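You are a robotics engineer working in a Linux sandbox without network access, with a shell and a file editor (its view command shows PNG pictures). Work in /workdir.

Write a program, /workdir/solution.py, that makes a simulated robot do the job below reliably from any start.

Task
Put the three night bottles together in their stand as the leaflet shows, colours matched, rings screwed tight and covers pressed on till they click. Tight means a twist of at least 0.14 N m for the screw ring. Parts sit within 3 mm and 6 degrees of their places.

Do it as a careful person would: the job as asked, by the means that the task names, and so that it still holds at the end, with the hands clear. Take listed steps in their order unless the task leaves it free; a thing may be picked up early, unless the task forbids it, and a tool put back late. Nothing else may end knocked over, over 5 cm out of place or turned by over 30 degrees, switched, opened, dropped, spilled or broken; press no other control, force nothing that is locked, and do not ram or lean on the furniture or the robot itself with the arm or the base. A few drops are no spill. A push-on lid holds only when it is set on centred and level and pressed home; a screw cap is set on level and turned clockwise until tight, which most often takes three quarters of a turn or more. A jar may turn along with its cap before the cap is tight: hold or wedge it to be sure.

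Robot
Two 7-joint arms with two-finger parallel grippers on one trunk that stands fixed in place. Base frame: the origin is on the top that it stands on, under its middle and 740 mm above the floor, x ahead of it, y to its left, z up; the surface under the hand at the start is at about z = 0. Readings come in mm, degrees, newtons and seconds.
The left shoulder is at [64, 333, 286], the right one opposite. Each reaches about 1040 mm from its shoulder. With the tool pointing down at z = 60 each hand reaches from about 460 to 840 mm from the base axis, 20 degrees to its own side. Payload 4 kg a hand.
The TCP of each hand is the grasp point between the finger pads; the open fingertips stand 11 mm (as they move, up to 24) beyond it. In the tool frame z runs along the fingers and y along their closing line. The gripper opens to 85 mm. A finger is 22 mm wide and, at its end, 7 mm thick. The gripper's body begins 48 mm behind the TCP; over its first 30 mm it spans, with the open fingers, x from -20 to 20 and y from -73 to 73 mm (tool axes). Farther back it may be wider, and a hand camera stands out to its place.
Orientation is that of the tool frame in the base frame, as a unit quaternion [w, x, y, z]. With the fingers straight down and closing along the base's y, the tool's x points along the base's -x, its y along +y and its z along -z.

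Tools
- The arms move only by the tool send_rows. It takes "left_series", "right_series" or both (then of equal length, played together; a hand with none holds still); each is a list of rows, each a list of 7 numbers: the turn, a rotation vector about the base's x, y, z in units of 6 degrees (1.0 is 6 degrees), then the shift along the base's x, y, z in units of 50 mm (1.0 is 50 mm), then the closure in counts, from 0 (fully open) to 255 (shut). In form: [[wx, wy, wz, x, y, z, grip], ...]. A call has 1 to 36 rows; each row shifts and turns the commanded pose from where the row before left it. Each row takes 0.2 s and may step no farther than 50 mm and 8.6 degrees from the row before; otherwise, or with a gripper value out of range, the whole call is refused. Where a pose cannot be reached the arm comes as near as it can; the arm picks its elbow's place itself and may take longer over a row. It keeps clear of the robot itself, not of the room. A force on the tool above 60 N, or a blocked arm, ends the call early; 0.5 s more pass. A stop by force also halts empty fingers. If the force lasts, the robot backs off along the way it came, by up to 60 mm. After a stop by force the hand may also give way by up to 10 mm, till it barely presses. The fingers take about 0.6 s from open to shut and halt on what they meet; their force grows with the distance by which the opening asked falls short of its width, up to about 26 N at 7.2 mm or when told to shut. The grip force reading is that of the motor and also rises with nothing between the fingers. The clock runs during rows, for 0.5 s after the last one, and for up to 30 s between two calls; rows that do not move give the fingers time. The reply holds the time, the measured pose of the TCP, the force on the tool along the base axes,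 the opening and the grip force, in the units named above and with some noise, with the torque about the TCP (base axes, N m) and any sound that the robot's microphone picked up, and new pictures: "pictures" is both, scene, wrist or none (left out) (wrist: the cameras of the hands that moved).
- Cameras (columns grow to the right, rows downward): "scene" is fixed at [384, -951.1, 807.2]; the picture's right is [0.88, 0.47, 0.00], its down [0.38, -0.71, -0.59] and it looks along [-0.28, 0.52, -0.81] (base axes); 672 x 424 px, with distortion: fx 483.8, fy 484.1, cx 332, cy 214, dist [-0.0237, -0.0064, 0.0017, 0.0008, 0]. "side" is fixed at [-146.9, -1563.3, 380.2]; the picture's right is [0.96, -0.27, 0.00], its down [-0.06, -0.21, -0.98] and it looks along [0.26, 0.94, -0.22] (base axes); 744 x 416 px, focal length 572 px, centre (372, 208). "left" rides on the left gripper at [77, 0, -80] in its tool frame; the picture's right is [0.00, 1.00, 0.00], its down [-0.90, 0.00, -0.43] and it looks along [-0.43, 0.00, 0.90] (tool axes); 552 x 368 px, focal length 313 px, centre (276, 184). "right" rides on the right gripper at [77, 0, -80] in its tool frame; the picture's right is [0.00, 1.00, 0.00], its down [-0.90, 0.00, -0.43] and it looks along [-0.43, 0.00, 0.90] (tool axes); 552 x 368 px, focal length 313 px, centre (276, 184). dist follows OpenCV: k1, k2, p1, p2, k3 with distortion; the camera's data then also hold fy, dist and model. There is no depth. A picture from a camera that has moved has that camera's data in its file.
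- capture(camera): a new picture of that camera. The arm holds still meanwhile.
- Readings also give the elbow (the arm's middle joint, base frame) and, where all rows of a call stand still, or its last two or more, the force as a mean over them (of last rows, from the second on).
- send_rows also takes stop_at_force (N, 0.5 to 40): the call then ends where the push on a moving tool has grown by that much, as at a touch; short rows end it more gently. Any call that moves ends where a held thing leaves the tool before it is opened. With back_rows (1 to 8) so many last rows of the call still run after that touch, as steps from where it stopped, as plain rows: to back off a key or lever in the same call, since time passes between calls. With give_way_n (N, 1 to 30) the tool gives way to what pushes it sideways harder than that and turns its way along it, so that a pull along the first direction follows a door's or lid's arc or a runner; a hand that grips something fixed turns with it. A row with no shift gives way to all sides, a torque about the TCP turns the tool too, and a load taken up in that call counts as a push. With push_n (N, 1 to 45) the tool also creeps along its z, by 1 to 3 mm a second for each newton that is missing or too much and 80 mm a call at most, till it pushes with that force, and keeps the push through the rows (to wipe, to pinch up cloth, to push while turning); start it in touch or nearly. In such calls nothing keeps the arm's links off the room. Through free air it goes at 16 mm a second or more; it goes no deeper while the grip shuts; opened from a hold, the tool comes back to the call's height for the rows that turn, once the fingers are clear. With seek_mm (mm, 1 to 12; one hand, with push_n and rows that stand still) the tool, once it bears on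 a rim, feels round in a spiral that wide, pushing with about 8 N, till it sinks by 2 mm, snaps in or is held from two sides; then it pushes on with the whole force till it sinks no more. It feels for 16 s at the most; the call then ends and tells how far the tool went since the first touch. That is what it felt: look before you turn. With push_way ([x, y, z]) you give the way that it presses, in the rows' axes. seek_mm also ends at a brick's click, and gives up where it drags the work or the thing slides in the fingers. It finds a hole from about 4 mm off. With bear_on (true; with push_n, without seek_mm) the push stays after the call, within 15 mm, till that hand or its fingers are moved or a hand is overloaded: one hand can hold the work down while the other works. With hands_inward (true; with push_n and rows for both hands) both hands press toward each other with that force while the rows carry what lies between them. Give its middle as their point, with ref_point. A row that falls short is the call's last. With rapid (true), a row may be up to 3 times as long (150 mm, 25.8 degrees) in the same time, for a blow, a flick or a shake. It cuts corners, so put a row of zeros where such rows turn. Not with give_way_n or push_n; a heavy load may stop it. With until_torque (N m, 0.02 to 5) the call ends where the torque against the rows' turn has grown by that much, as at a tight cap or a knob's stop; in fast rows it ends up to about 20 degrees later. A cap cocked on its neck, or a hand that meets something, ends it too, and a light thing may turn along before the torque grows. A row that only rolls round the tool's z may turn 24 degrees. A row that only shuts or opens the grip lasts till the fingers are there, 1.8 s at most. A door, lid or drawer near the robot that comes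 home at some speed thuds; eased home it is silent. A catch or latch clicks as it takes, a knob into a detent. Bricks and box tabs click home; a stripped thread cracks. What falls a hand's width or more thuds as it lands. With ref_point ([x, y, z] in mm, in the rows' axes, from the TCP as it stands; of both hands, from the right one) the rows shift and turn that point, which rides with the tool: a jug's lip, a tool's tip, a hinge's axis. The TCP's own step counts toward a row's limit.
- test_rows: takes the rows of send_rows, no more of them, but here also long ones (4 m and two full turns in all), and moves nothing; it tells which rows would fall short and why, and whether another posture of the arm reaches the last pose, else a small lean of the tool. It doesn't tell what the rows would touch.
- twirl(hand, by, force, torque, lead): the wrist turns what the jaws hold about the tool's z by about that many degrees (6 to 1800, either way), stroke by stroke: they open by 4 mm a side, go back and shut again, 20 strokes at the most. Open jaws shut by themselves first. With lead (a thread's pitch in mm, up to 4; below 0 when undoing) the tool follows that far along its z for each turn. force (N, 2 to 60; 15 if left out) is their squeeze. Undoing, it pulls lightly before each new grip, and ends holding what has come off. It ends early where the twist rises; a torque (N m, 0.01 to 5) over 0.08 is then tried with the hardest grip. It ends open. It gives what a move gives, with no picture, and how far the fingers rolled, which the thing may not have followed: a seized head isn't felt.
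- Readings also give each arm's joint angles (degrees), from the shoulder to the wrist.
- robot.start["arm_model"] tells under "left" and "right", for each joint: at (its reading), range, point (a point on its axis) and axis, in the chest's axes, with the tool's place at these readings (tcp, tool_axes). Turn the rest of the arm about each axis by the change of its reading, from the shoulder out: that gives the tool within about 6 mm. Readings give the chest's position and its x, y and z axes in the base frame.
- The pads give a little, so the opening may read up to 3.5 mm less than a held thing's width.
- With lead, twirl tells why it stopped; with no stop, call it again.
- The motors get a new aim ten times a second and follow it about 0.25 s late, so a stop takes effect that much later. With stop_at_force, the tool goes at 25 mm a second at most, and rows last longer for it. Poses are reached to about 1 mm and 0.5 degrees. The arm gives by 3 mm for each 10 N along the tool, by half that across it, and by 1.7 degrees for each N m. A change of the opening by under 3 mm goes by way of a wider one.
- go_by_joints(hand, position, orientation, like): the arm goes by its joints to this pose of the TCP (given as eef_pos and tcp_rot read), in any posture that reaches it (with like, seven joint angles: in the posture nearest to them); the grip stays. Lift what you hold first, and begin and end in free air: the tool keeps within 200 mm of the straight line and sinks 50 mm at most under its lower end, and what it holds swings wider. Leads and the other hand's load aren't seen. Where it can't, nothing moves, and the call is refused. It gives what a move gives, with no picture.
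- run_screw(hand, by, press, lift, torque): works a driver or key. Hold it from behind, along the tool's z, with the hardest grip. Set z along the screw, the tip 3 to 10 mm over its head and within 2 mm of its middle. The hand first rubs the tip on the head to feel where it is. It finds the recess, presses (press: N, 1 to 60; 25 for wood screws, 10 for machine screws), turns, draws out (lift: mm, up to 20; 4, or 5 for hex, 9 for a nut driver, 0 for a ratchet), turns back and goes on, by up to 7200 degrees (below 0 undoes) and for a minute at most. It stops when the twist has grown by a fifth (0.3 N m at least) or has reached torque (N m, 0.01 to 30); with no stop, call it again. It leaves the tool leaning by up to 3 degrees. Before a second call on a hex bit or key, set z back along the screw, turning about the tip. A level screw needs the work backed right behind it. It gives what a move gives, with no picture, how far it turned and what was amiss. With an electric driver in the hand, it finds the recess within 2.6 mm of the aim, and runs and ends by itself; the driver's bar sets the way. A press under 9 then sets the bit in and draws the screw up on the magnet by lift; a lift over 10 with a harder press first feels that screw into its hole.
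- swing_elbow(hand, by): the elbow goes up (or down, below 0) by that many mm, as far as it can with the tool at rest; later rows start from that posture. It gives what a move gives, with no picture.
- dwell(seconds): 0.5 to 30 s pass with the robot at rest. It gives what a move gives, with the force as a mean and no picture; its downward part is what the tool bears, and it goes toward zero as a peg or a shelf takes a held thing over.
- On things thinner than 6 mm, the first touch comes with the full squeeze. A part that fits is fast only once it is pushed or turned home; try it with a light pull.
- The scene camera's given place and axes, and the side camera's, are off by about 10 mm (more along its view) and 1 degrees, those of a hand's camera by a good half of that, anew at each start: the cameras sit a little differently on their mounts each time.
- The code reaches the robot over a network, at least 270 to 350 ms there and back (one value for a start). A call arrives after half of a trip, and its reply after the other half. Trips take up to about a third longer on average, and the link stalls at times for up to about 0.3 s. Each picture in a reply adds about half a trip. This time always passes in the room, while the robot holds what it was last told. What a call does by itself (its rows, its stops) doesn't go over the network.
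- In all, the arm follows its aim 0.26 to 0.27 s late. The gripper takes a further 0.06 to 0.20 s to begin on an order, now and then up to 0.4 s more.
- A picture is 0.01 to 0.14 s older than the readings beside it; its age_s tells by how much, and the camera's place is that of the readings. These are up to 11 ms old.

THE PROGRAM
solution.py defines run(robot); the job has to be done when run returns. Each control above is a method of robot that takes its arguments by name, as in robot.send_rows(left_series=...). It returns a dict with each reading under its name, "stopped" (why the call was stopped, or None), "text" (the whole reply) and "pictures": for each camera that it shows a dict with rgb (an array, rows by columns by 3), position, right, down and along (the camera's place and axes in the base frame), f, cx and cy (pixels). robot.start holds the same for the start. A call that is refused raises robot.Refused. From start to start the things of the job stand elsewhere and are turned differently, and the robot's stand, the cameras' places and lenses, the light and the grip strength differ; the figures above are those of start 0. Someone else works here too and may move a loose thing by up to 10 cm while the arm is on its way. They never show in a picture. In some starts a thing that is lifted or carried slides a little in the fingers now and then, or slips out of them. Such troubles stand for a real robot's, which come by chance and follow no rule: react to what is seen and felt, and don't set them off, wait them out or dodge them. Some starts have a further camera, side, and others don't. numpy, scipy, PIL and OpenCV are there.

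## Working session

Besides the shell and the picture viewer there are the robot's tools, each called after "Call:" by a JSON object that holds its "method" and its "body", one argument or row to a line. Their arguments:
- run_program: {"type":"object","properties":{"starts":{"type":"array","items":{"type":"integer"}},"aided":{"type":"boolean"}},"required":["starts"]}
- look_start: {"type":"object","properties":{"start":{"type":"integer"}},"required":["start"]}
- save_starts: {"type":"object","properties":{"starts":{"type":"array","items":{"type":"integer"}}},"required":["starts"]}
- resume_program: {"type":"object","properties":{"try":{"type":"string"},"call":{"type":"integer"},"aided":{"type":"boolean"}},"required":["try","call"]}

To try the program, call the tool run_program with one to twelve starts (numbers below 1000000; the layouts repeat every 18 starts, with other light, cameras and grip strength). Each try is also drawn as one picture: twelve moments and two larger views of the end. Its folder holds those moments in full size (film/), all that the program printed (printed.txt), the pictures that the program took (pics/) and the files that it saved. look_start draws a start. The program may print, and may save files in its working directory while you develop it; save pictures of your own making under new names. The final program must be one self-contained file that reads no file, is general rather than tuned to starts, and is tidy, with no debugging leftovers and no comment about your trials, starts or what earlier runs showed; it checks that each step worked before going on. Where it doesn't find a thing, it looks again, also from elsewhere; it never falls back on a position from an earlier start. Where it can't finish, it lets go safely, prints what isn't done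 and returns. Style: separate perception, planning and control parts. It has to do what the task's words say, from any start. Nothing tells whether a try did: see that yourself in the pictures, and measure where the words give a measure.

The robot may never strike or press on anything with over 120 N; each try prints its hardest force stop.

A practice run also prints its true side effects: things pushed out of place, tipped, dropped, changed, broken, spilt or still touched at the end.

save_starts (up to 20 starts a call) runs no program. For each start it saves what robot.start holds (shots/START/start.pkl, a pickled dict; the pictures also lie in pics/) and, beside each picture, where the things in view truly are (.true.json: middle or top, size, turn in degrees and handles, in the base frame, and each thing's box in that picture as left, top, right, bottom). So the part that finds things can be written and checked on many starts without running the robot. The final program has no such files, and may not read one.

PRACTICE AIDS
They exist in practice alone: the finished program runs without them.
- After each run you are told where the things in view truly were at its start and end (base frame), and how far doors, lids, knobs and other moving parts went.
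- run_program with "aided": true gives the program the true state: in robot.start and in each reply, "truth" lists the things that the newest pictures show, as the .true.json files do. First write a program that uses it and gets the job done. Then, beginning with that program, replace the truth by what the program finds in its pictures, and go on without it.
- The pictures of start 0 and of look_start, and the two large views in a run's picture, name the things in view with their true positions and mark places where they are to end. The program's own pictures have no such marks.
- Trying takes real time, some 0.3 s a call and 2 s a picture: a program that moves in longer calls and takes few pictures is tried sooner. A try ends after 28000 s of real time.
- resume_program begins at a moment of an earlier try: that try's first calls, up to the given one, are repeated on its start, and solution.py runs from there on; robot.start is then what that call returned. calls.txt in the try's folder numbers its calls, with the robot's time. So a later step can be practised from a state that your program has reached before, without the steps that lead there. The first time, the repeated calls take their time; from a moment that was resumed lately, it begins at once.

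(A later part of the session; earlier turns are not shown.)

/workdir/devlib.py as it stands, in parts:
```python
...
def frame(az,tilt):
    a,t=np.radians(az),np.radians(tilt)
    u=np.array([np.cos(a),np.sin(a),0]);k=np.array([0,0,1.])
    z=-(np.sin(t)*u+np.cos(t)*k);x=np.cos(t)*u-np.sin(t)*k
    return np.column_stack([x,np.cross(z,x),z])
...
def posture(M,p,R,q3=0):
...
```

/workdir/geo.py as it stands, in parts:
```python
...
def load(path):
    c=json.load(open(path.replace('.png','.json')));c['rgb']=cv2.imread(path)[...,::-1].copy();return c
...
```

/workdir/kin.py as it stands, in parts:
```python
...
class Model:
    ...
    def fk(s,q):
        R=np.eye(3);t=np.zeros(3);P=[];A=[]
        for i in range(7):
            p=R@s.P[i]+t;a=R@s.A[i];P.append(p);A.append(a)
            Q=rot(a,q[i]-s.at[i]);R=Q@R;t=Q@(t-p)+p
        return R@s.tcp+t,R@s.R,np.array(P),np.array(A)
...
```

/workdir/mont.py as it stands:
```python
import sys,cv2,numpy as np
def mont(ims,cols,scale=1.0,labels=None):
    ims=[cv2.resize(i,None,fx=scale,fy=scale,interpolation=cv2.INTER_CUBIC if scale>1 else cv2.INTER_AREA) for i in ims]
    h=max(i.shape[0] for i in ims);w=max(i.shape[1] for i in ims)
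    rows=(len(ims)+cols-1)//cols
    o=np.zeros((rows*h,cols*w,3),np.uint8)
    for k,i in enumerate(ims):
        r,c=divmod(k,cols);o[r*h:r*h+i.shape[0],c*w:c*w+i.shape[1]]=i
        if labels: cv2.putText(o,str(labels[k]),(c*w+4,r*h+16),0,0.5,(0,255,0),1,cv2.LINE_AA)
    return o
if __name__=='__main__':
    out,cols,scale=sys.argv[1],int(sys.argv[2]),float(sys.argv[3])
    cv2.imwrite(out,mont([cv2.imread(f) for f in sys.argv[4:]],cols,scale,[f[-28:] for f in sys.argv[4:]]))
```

View /workdir/view/a.png

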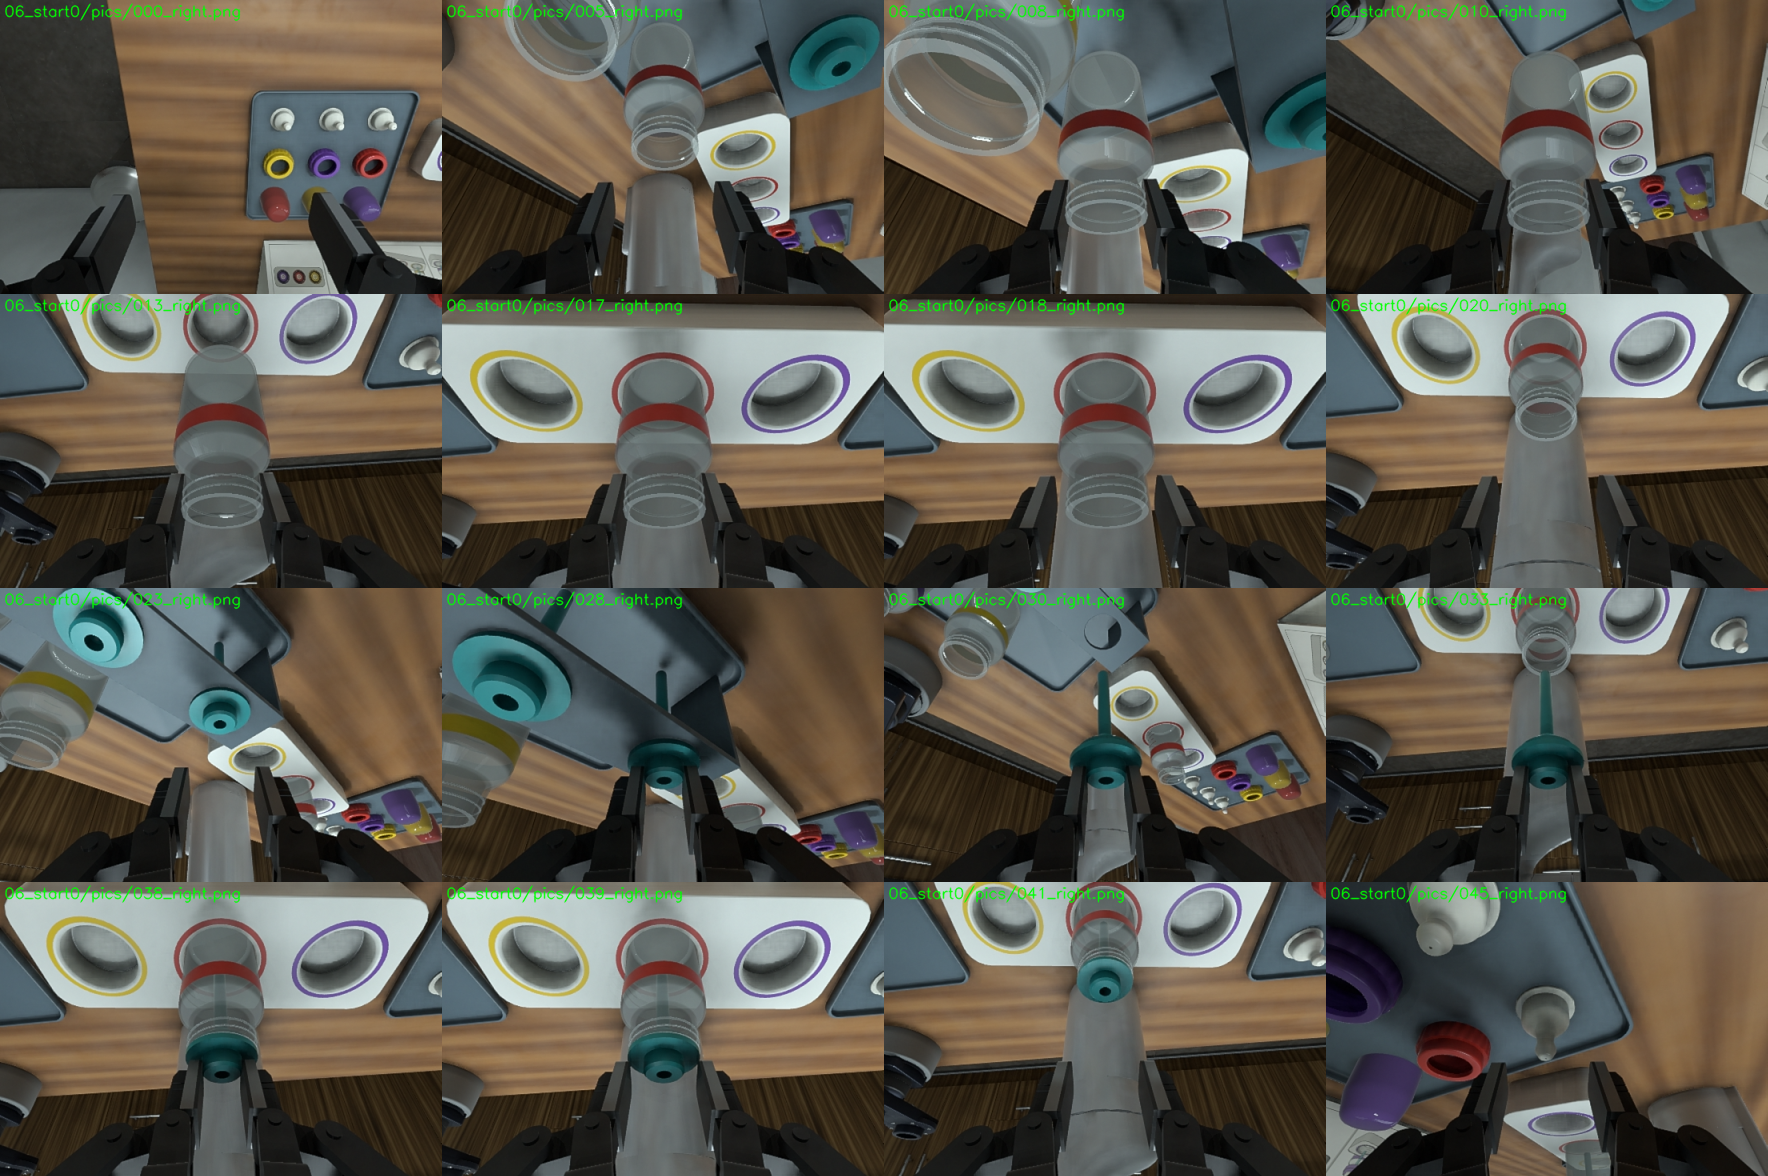

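View /workdir/view/b.png

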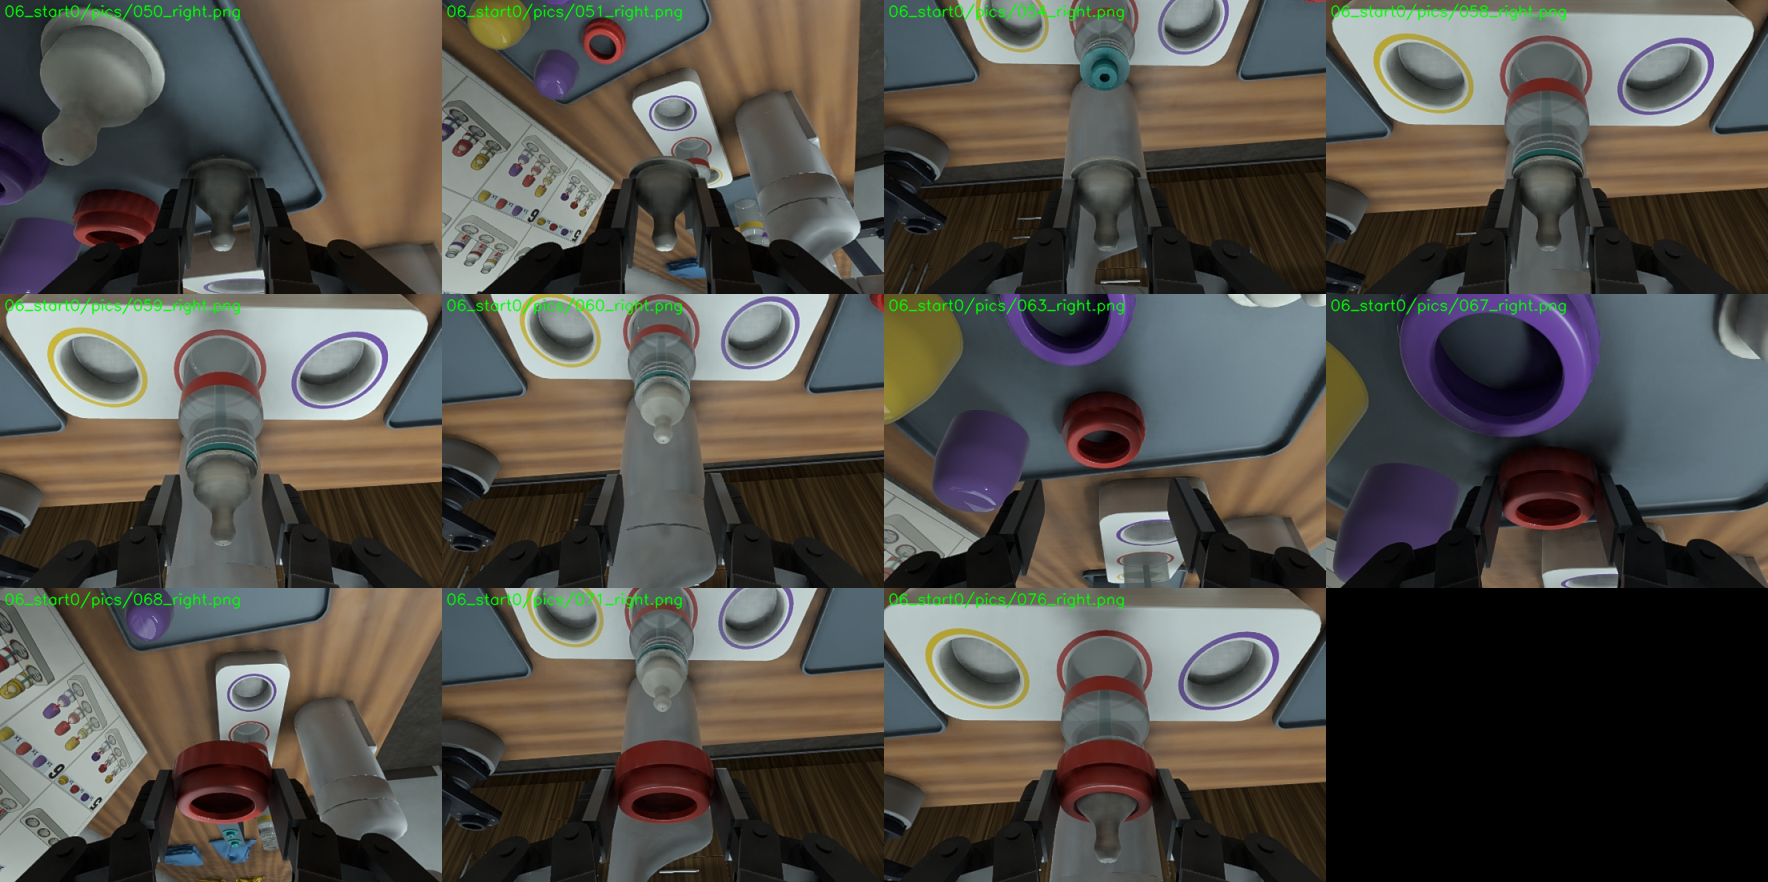

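```bash
cd /workdir; python3 - <<'E'
import pickle,json,glob,numpy as np
np.set_printoptions(precision=2,suppress=True,linewidth=170)
st=pickle.load(open('shots/0/start.pkl','rb'))
print({k:(type(v).__name__) for k,v in st.items()})
for s in range(18):
    st=pickle.load(open(f'shots/{s}/start.pkl','rb'))
    P=st['pictures']
    th={}
    for f in glob.glob(f'shots/{s}/pics/*.true.json'):
        for t in json.load(open(f))['things']: th[(t['name'],tuple(t['centre']))]=t
    sd=[t for t in th.values() if 'stand' in t['name']]
    print(s,{k:(v['rgb'].shape[:2],round(v['f']),'D' if 'dist' in v else '') for k,v in P.items() if k in('left','right')},[(t['centre'],t['yaw']) for t in sd],np.array(st['left_eef_pos']),np.array(st['right_eef_pos']),sorted(set(t['name'] for t in th.values())-{'bottle stand','night bottle','vent tube','silicone teat','screw ring','teat cover'}))
from kin import Model
st=pickle.load(open('shots/0/start.pkl','rb'))
for side in('left','right'):
    m=Model(st,side);x,R,P,A=m.fk(np.zeros(7));print(side,x,R,P,A,m.rng.T,sep='\n')
E
tail -5 runs/012_start0/printed.txt | cut -c1-900
```

```text
{'stopped': 'NoneType', 'text': 'str', 'time': 'float', 'left_eef_pos': 'list', 'left_tcp_rot': 'list', 'left_wrist_force': 'list', 'left_ft_torque': 'list', 'left_width': 'float', 'left_grip_force': 'float', 'left_joint angles': 'list', 'left_elbow': 'list', 'right_eef_pos': 'list', 'right_tcp_rot': 'list', 'right_wrist_force': 'list', 'right_ft_torque': 'list', 'right_width': 'float', 'right_grip_force': 'float', 'right_joint angles': 'list', 'right_elbow': 'list', 'chest position': 'list', 'chest axes': 'list', 'pictures': 'dict', 'arm_model': 'dict'}
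0 {'right': ((368, 552), 313, ''), 'left': ((368, 552), 313, '')} [([185.0, -344.0, 16.0], -98.0)] [373.3 -47.5 294.6] [  72.4 -805.1  288.3] []
1 {'right': ((368, 552), 313, ''), 'left': ((368, 552), 313, '')} [([182.0, -341.0, 16.0], -89.0)] [375.6 -22.3 322.8] [  62.4 -677.1  315.8] []
2 {'right': ((368, 552), 313, ''), 'left': ((368, 552), 313, '')} [([191.0, -341.0, 16.0], -100.0)] [372.8 -51.2 306.7] [  68.  -805.4  303.8] []
3 {'right': ((368, 552), 313, ''), 'left': ((368, 552), 313, '')} [([171.0, -335.0, 16.0], -89.0)] [374.4 -36.6 291.5] [  61.7 -675.7  318.9] []
4 {'right': ((368, 552), 313, ''), 'left': ((368, 552), 313, '')} [([189.0, -344.0, 16.0], -82.0)] [373.6 -44.9 249.5] [  62.6 -677.4  350.9] []
5 {'right': ((368, 552), 313, ''), 'left': ((368, 552), 313, '')} [([190.0, -327.0, 16.0], -91.0)] [376.1  -9.3 279.2] [  65.1 -802.4  300.4] []
6 {'right': ((368, 552), 313, ''), 'left': ((368, 552), 313, '')} [([186.0, -318.0, 16.0], -90.0)] [371.5 -59.  250.2] [  62.2 -677.3  318.6] []
7 {'right': ((368, 552), 313, ''), 'left': ((368, 552), 313, '')} [([161.0, 156.0, 16.0], -87.0)] [433.9 152.  261.5] [ 525.7 -356.6  267.5] []
8 {'right': ((368, 552), 313, ''), 'left': ((368, 552), 313, '')} [([194.0, -317.0, 16.0], -91.0)] [452.9 -79.1 355.4] [  62.  -676.6  314.1] []
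9 {'right': ((368, 552), 313, ''), 'left': ((368, 552), 313, '')} [([177.0, -338.0, 16.0], -86.0)] [452.8 -79.4 321. ] [  62.4 -676.3  354.4] []
10 {'right': ((368, 552), 313, ''), 'left': ((368, 552), 313, '')} [([187.0, -335.0, 16.0], -82.0)] [453.7 -74.4 341.3] [  64.9 -801.4  269.5] []
11 {'right': ((368, 552), 313, ''), 'left': ((368, 552), 313, '')} [([195.0, -343.0, 16.0], -78.0)] [452.9 -79.  355.6] [  65.  -802.8  302.6] []
12 {'right': ((368, 552), 313, ''), 'left': ((368, 552), 313, '')} [([196.0, -346.0, 16.0], -99.0)] [374.1 -41.2 248.2] [  64.8 -800.9  270.8] []
13 {'right': ((368, 552), 313, ''), 'left': ((368, 552), 313, '')} [([177.0, -323.0, 16.0], -88.0)] [453.5 -76.2 355.6] [  64.7 -801.7  290.4] []
14 {'right': ((368, 552), 313, ''), 'left': ((368, 552), 313, '')} [([179.0, -332.0, 16.0], -96.0)] [369.  -72.7 355.5] [  64.6 -801.8  305.7] []
15 {'right': ((368, 552), 313, ''), 'left': ((368, 552), 313, '')} [([194.0, -345.0, 16.0], -88.0)] [452.2 -83.5 252.3] [  64.6 -800.7  245.4] []
16 {'right': ((368, 552), 313, ''), 'left': ((368, 552), 313, '')} [([190.0, -350.0, 16.0], -92.0)] [374.1 -39.3 305.9] [  62.  -676.7  353.9] []
17 {'right': ((368, 552), 313, ''), 'left': ((368, 552), 313, '')} [([171.0, -340.0, 16.0], -91.0)] [369.  -73.5 355.3] [  64.8 -801.4  261.9] []
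left
[  59.88  328.83 1330.56]
[[-1.  0. -0.]
 [-0. -1.  0.]
 [-0.  0.  1.]]
[[  59.77  330.02  157.6 ]
 [  59.75  335.38  285.9 ]
 [  59.76  341.75  496.35]
 [  59.82  335.36  706.67]
 [  59.79  329.1   915.06]
 [  59.84  328.87 1021.06]
 [  59.91  328.76 1188.46]]
[[ 0.  0. -1.]
 [-0.  1.  0.]
 [ 0.  0.  1.]
 [-0.  1. -0.]
 [ 0.  0.  1.]
 [-0.  1. -0.]
 [-0.  0.  1.]]
[[-175. -126. -175.    2. -175. -117. -175.]
 [ 175.  126.  175.  145.  175.  117.  175.]]
right
[  60.02 -328.65 1330.57]
[[-1.  0.  0.]
 [-0. -1.  0.]
 [ 0.  0.  1.]]
[[  60.03 -329.98  157.6 ]
 [  60.03 -335.39  285.9 ]
 [  59.95 -341.75  496.33]
 [  60.01 -335.37  706.74]
 [  59.99 -328.92  915.17]
 [  60.03 -328.84 1021.07]
 [  60.01 -328.63 1188.57]]
[[ 0.  0.  1.]
 [-0.  1.  0.]
 [-0.  0. -1.]
 [-0.  1.  0.]
 [-0.  0. -1.]
 [-0.  1. -0.]
 [-0. -0. -1.]]
[[-175. -126. -175.    2. -175. -117. -175.]
 [ 175.  126.  175.  145.  175.  117.  175.]]
   rel [  0.7   -0.01 -12.99]
[321.4] right push 35 p=[ 190.6 -344.   133.3] azt=[-5.97 25.31] q=[ -5.7  16.    0.  136.    0.6  53.4  -0.9] F=[ 0.2 -0.1 34.7] T=[-0.11  0.17  0.01] w=47.9 gf=25.1 stop=None
      T stand [185.0, -344.0, 16.0] y-98 t0 [0.0, 32.0] ; teat [185.0, -343.0, 135.0] y-101 t0 [116.0, 154.0] ; bottle [185.0, -344.0, 60.0] y76 t0 [8.0, 113.0] ; tube [185.0, -343.0, 81.0] y94 t0 [38.0, 125.0] ; ring [185.0, -344.0, 112.0] y-34 t0 [101.0, 122.0] ; cover [185.0, -344.0, 137.0] y159 t0 [113.0, 161.0]
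   rel [  0.8   -0.01 -16.79]
dict_keys(['stopped', 'text', 'time', 'left_eef_pos', 'left_tcp_rot', 'left_wrist_force', 'left_mean force', 'left_ft_torque', 'left_width', 'left_grip_force', 'left_joint angles', 'left_elbow', 'right_eef_pos', 'right_tcp_rot', 'right_wrist_force', 'right_mean force', 'right_ft_torque', 'right_width', 'right_grip_force', 'right_joint angles', 'right_elbow', "right joints allow a turn about the tool's z of", 'chest position', 'chest axes', 'truth', 'pictures'])
```

Call:
{"method": "look_start", "body": {
  "start": 7
}}

```text
time: 0.0
left_eef_pos: [433.9, 152.0, 261.5]
left_tcp_rot: [0.0, 0.0, 1.0, 0.0]
left_wrist_force: [1.0, -0.5, 0.8]
left_ft_torque: [0.0, 0.0, -0.01]
left_width: 85.3
left_grip_force: 0.1
left_joint angles: [-2.9, 21.5, -39.3, 94.0, 14.3, 69.7, 140.6]
left_elbow: [210.1, 344.8, 679.3]
right_eef_pos: [525.7, -356.6, 267.5]
right_tcp_rot: [0.001, -0.001, 1.0, 0.0]
right_wrist_force: [-1.0, 0.6, 0.0]
right_ft_torque: [0.0, -0.01, -0.01]
right_width: 85.2
right_grip_force: 0.0
right_joint angles: [32.7, 31.1, 58.9, 85.8, -26.8, 78.3, -151.9]
right_elbow: [251.5, -217.0, 645.4]
chest position: [0.0, -0.0, 285.5]
chest axes: [[1.0, 0.0004, 0.0], [-0.0004, 1.0, 0.0], [0.0, 0.0, 1.0]]
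pictures: runs/013_start7/pics/000_scene.png, runs/013_start7/pics/000_right.png, runs/013_start7/pics/000_left.png, runs/013_start7/pics/000_side.png
```

```bash
cd /workdir; python3 mont.py view/a.png 2 1.3 runs/013_start7/pics/000_{scene,side,left,right}.png; python3 - <<'E'
import json,glob
th={}
for f in glob.glob(f'shots/7/pics/*.true.json'):
    for t in json.load(open(f))['things']: th[(t['name'],tuple(t['centre']))]=t
for k in sorted(th):print(k)
E
```

```text
('bottle stand', (161.0, 156.0, 16.0))
('night bottle', (169.0, 428.0, 57.0))
('night bottle', (174.0, 504.0, 57.0))
('night bottle', (179.0, 580.0, 57.0))
('screw ring', (181.0, -199.0, 14.0))
('screw ring', (182.0, -123.0, 14.0))
('screw ring', (182.0, -47.0, 14.0))
('silicone teat', (106.0, -199.0, 23.0))
('silicone teat', (107.0, -123.0, 23.0))
('silicone teat', (107.0, -47.0, 23.0))
('teat cover', (256.0, -200.0, 28.0))
('teat cover', (257.0, -124.0, 28.0))
('teat cover', (257.0, -48.0, 28.0))
('vent tube', (260.0, 422.0, 55.0))
('vent tube', (265.0, 498.0, 55.0))
('vent tube', (270.0, 574.0, 55.0))
```

View /workdir/view/a.png

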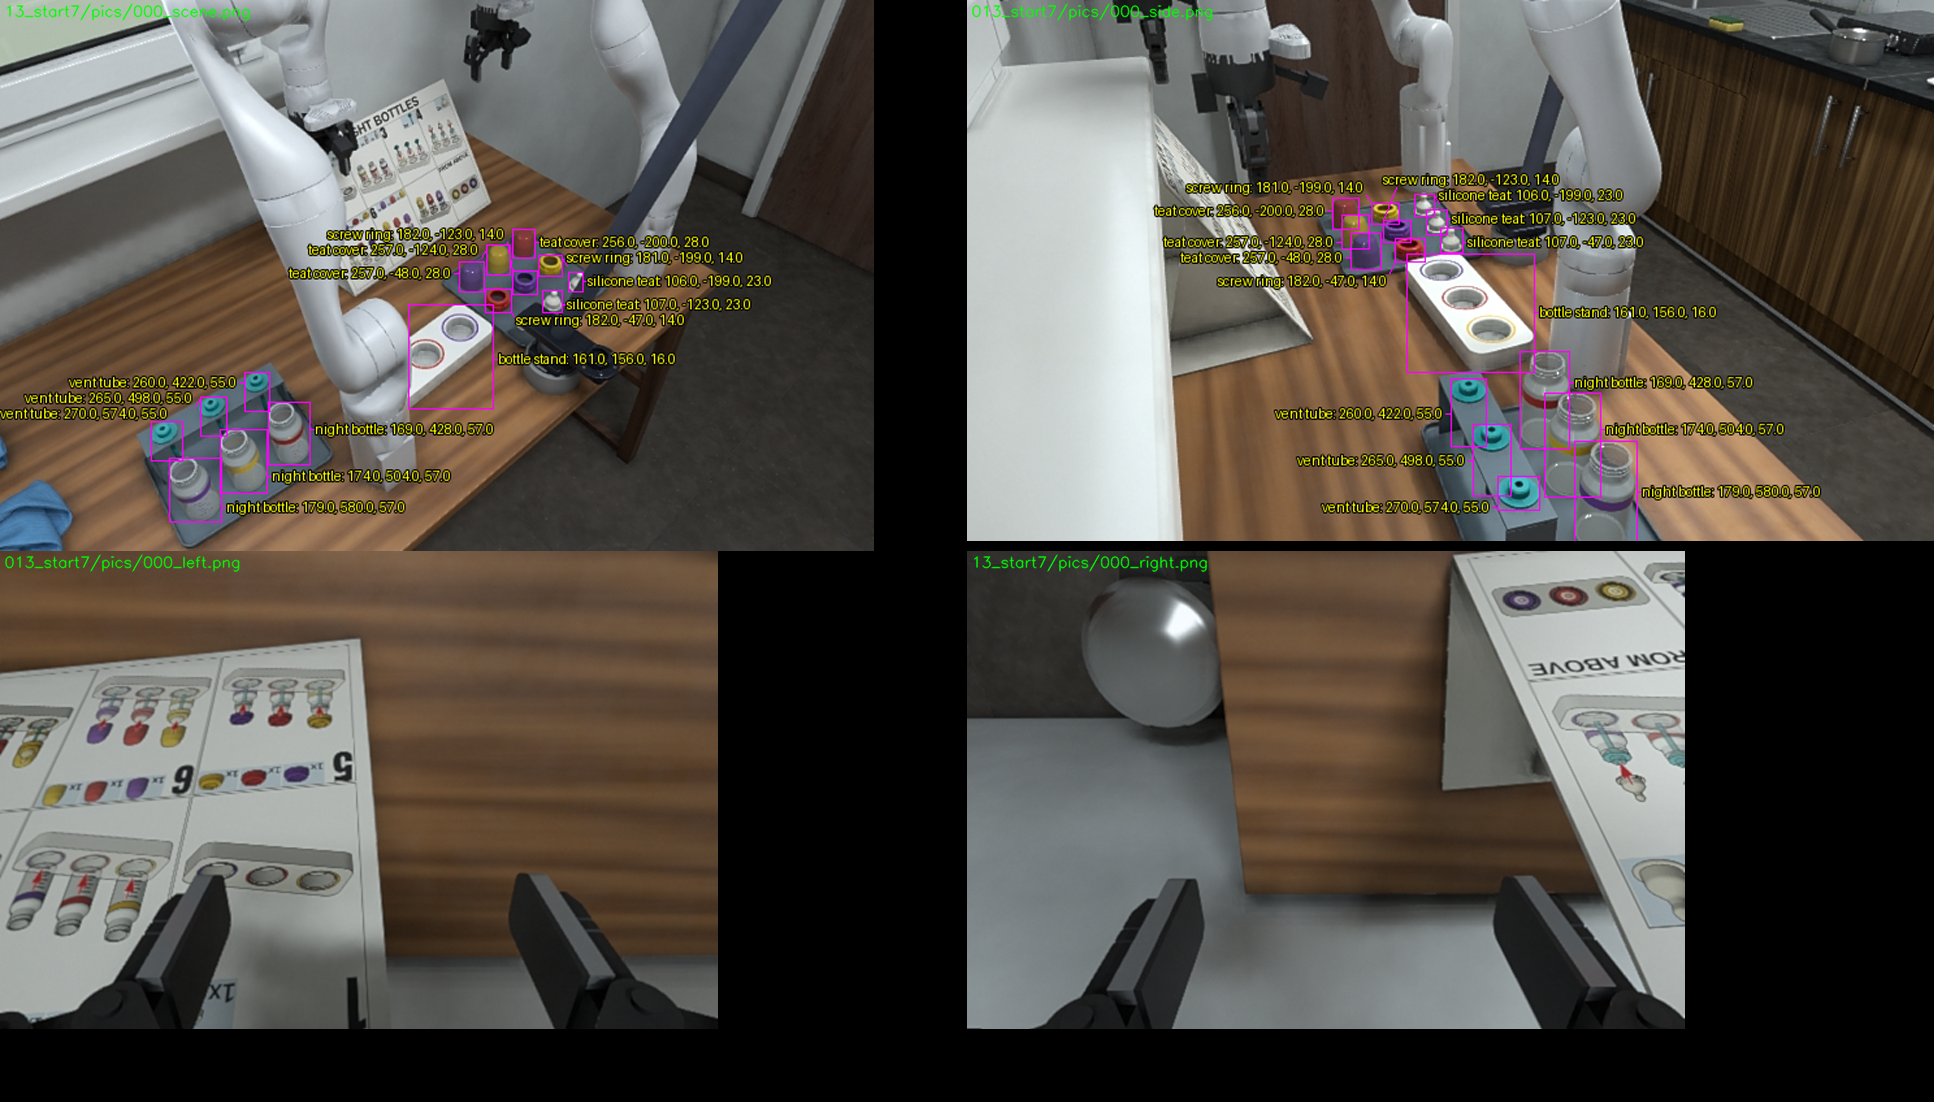

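```bash
mkdir -p /workdir/src; cd /workdir; cat > src/a_base.py <<'E'
"""Puts three night bottles together in their stand: bottles, vents, teats, rings, covers.

Lengths are in mm, angles in degrees, forces in N, all in the robot's base frame.
"""
from dataclasses import dataclass, field

import cv2
import numpy as np
from scipy.spatial.transform import Rotation

UP = np.array([0.0, 0.0, 1.0])


class Trouble(Exception):
    """A step did not work; the message says what was seen or felt."""


# ======================================================================================
# Geometry
# ======================================================================================

def unit(v):
    v = np.asarray(v, float)
    return v / np.maximum(np.linalg.norm(v, axis=-1, keepdims=True), 1e-9)


def turn(vector):
    """Rotation matrix of a rotation vector given in degrees."""
    return Rotation.from_rotvec(np.asarray(vector, float), degrees=True).as_matrix()


def turn_between(a, b):
    """Rotation vector, in degrees, that takes orientation a to orientation b."""
    return Rotation.from_matrix(b @ a.T).as_rotvec(degrees=True)


def wrap(angle):
    return (angle + 180.0) % 360.0 - 180.0


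def heading(azimuth):
    return np.array([np.cos(np.radians(azimuth)), np.sin(np.radians(azimuth)), 0.0])


def azimuth_of(v):
    return float(np.degrees(np.arctan2(v[1], v[0])))


def angle_between(a, b):
    return float(np.degrees(np.arccos(np.clip(unit(a) @ unit(b), -1.0, 1.0))))


def gap(a, b):
    """Distance between two points as seen from above."""
    return float(np.hypot(a[0] - b[0], a[1] - b[1]))


def at_height(point, z):
    return np.array([point[0], point[1], z], float)


def tool_axes(azimuth, lean):
    """Fingers down, the camera on the side of `azimuth` and the wrist leaning that way."""
    out, t = heading(azimuth), np.radians(lean)
    x = np.cos(t) * out - np.sin(t) * UP
    z = -np.sin(t) * out - np.cos(t) * UP
    return np.column_stack([x, np.cross(z, x), z])


@dataclass
class Pose:
    p: np.ndarray
    R: np.ndarray

    def raised(self, dz):
        return Pose(self.p + dz * UP, self.R)

    def lifted_to(self, z):
        return Pose(at_height(self.p, z), self.R)

    def turned(self, vector, about):
        Q = turn(vector)
        return Pose(about + Q @ (self.p - about), Q @ self.R)

    def to_base(self, points):
        return np.asarray(points, float) @ self.R.T + self.p

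    def to_local(self, points):
        return (np.asarray(points, float) - self.p) @ self.R

    @property
    def azimuth(self):
        return azimuth_of(np.cross(UP, self.R[:, 1]))
E
cat > src/d_plan.py <<'E'


# ======================================================================================
# Planning
# ======================================================================================

class Kinematics:
    """One arm, with its elbow kept in the upright plane through shoulder and wrist."""

    def __init__(self, start, side):
        model = start["arm_model"][side]
        chest = Pose(np.array(start["chest position"], float), np.array(start["chest axes"], float).T)
        points, axes = chest.to_base(model["point"]), np.array(model["axis"]) @ chest.R.T
        Q, t, straight = np.eye(3), np.zeros(3), []
        for point, axis, reading in zip(points, axes, model["at"]):
            point, axis = Q @ point + t, unit(Q @ axis)
            straight.append((point, axis))
            back = turn(-reading * axis)
            Q, t = back @ Q, back @ (t - point) + point
        heights = [point[2] for point, _ in straight]
        self.limits = np.array(model["range"], float)
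        self.signs = np.array([np.sign(axis.sum()) for _, axis in straight])
        self.shoulder = at_height(straight[0][0], heights[1])
        self.upper, self.fore = heights[3] - heights[1], heights[5] - heights[3]
        self.hand = (Q @ chest.to_base(model["tcp"]) + t)[2] - heights[5]
        self.rest = Q @ chest.R @ np.array(model["tool_axes"], float).T

    def joints(self, pose):
        """Joint angles for a pose of the TCP, and how far they are from their limits."""
        reach = pose.p - self.hand * pose.R[:, 2] - self.shoulder
        length = np.linalg.norm(reach)
        cosine = (length ** 2 - self.upper ** 2 - self.fore ** 2) / (2 * self.upper * self.fore)
        elbow = np.arccos(np.clip(cosine, -1.0, 1.0))
        shoulder = np.arccos(reach[2] / length) - np.arctan2(self.fore * np.sin(elbow),
                                                             self.upper + self.fore * np.cos(elbow))
        swing, shoulder, elbow = azimuth_of(reach), np.degrees(shoulder), np.degrees(elbow)
        W = (turn([0, 0, swing]) @ turn([0, shoulder + elbow, 0])).T @ pose.R @ self.rest.T
        roll, bend, spin = azimuth_of(W[:, 2]), angle_between(W[:, 2], UP), azimuth_of([-W[2, 0], W[2, 1]])
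        if abs(roll) > 110:
            roll, bend, spin = wrap(roll + 180), -bend, wrap(spin + 180)
        q = self.signs * [swing, shoulder, 0.0, elbow, roll, bend, spin]
        margin = np.minimum(q - self.limits[:, 0], self.limits[:, 1] - q)
        return q, float(min(margin.min(), elbow - 20, abs(bend) - 8))

    def skeleton(self, q):
        """Shoulder, elbow, wrist and the pose of the TCP at joint angles q."""
        a = self.signs * q
        Q = turn([0, 0, a[0]]) @ turn([0, a[1], 0])
        elbow = self.shoulder + self.upper * Q[:, 2]
        Q = Q @ turn([0, 0, a[2]]) @ turn([0, a[3], 0])
        wrist = elbow + self.fore * Q[:, 2]
        Q = Q @ turn([0, 0, a[4]]) @ turn([0, a[5], 0]) @ turn([0, 0, a[6]])
        return self.shoulder, elbow, wrist, Pose(wrist + self.hand * Q[:, 2], Q @ self.rest)

    def outward(self, point):
        return azimuth_of(np.asarray(point)[:2] - self.shoulder[:2])


def finger_reach(width):
    """How far the fingertips stand beyond the TCP at an opening."""
    return float(np.interp(width, [0, 18, 35, 52, 68, 85], [24, 23.5, 22, 19.3, 15.4, 11]))


def hand_spheres(width):
    """The hand as spheres (x, y, z, radius) in the tool frame."""
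    tip, half = finger_reach(width), width / 2
    finger = [(x, half + 3.5, tip - back, 4.5) for x in (-7, 7) for back in (4, 13, 22, 32)]
    finger += [(0, half + 9, tip - 28, 9), (0, half + 13, tip - 43, 15),
               (0, 0.55 * half + 33, tip - 60, 16), (0, 46 + half / 4, -68, 17),
               (0, 22, -72, 28), (55, 24, -147, 25)]
    middle = [(0, 0, -108, 43), (0, 0, -150, 48), (0, 0, -200, 48), (0, 0, -250, 48), (0, 0, -305, 52),
              (81, 0, -93, 19), (56, 0, -100, 15), (-45, 0, -92, 20), (-45, 0, -108, 20)]
    return np.array(finger + [(x, -y, z, r) for x, y, z, r in finger] + middle, float)


def spheres_along(a, b, radius, count):
    return np.column_stack([np.linspace(a, b, count), np.full(count, radius)])


class Obstacles:
    """Upright posts, blocks, loose spheres and half-spaces that the arm has to keep away from."""

    def __init__(self):
        self.posts, self.blocks, self.walls, self.spheres = [], [], [], np.zeros((0, 4))

    def add_post(self, centre, radius, top):
        self.posts.append((centre[0], centre[1], radius, top))

    def add_block(self, centre, azimuth, length, width, top):
        self.blocks.append((at_height(centre, 0), turn([0, 0, azimuth]), np.array([length / 2, width / 2, top])))

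    def add_wall(self, point, normal, top=np.inf):
        self.walls.append((np.asarray(point, float), unit(normal), top))

    def add_spheres(self, spheres):
        self.spheres = np.vstack([self.spheres, spheres])

    def clearance(self, spheres):
        """The least distance between any of these spheres and any obstacle."""
        c, distances = spheres[:, :3], []
        if self.posts:
            posts = np.array(self.posts)
            side = np.linalg.norm(c[:, None, :2] - posts[:, :2], axis=2) - posts[:, 2]
            over = c[:, None, 2] - posts[:, 3]
            outside = np.hypot(np.maximum(side, 0), np.maximum(over, 0))
            distances.append((outside + np.minimum(np.maximum(side, over), 0)).min(axis=1))
        for centre, axes, half in self.blocks:
            d = np.abs((c - centre) @ axes) - half
            distances.append(np.linalg.norm(np.maximum(d, 0), axis=1) + np.minimum(d.max(axis=1), 0))
        for point, normal, top in self.walls:
            distances.append(np.maximum((c - point) @ normal, c[:, 2] - top))
        if len(self.spheres):
            between = np.linalg.norm(c[:, None] - self.spheres[:, :3], axis=2) - self.spheres[:, 3]
            distances.append(between.min(axis=1))
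        return float((np.min(distances, axis=0) - spheres[:, 3]).min())


def arm_spheres(kinematics, q, width):
    """The moving part of an arm, from above its shoulder to its fingers, as spheres."""
    shoulder, elbow, wrist, pose = kinematics.skeleton(q)
    hand = hand_spheres(width)
    hand[:, :3] = pose.to_base(hand[:, :3])
    return np.vstack([hand, spheres_along(elbow, wrist, 52, 7),
                      spheres_along(0.6 * shoulder + 0.4 * elbow, elbow, 55, 6)])
E
cat > t_kin.py <<'E'
import pickle,numpy as np
exec(open('src/a_base.py').read()+open('src/d_plan.py').read())
np.set_printoptions(precision=1,suppress=True,linewidth=170)
from kin import Model
from devlib import posture,frame
st=pickle.load(open('shots/7/start.pkl','rb'))
for side in('left','right'):
    K=Kinematics(st,side);M=Model(st,side);print(K.shoulder,K.upper,K.fore,K.hand,K.signs)
    print(K.skeleton(np.array(st[side+'_joint angles']))[3].p,st[side+'_eef_pos'])
    for d,az in(((130,0,100),30),((100,-250,30),-100),((200,200,250),80)):
        P=Pose(at_height(K.shoulder,0)+d,tool_axes(az,25));print(K.joints(P),posture(M,P.p,P.R),P.azimuth)
E
python3 t_kin.py
```

```text
[ 59.87 330.02 285.5 ] 420.8347175592737 314.35121189673816 309.50000584919223 [-1.  1.  1.  1.  1.  1.  1.]
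[441.08 150.53 258.21] [433.9, 152.0, 261.5]
(array([-15.05,  21.05,   0.  , 140.25,  -9.15,  43.31,  -6.95]), 4.745771440638833) [-15.33  21.05   0.   140.25  -8.97  43.33  -6.78] 29.999999999999996
(array([ 78.47,  40.76,   0.  , 118.4 ,  12.66,  45.  ,  10.62]), 26.604878346750425) [ 78.29  40.76   0.   118.37  12.78  45.01  10.74] -100.0
(array([-55.89,  17.24,   0.  , 102.7 , -10.01,  83.21, -20.91]), 33.7911701104384) [-56.06  17.25   0.   102.7   -9.94  83.24 -20.72] 80.0
[  60.13 -329.98  285.5 ] 420.78091292744455 314.4184313756924 309.5001995341577 [ 1.  1. -1.  1. -1.  1. -1.]
[ 514.51 -357.32  272.35] [525.7, -356.6, 267.5]
(array([ 15.05,  21.02,  -0.  , 140.25,   9.15,  43.34,   6.94]), 4.752739506294461) [ 14.71  21.04   0.   140.21   9.33  43.35   7.08] 29.999999999999996
(array([-78.47,  40.74,  -0.  , 118.39, -12.65,  45.02, -10.64]), 26.60829976434829) [-78.7   40.75   0.   118.39 -12.55  45.03 -10.54] -100.0
(array([ 55.89,  17.23,  -0.  , 102.7 ,  10.02,  83.22,  20.91]), 33.77749992179376) [ 55.66  17.25   0.   102.66  10.09  83.22  21.06] 80.0
```

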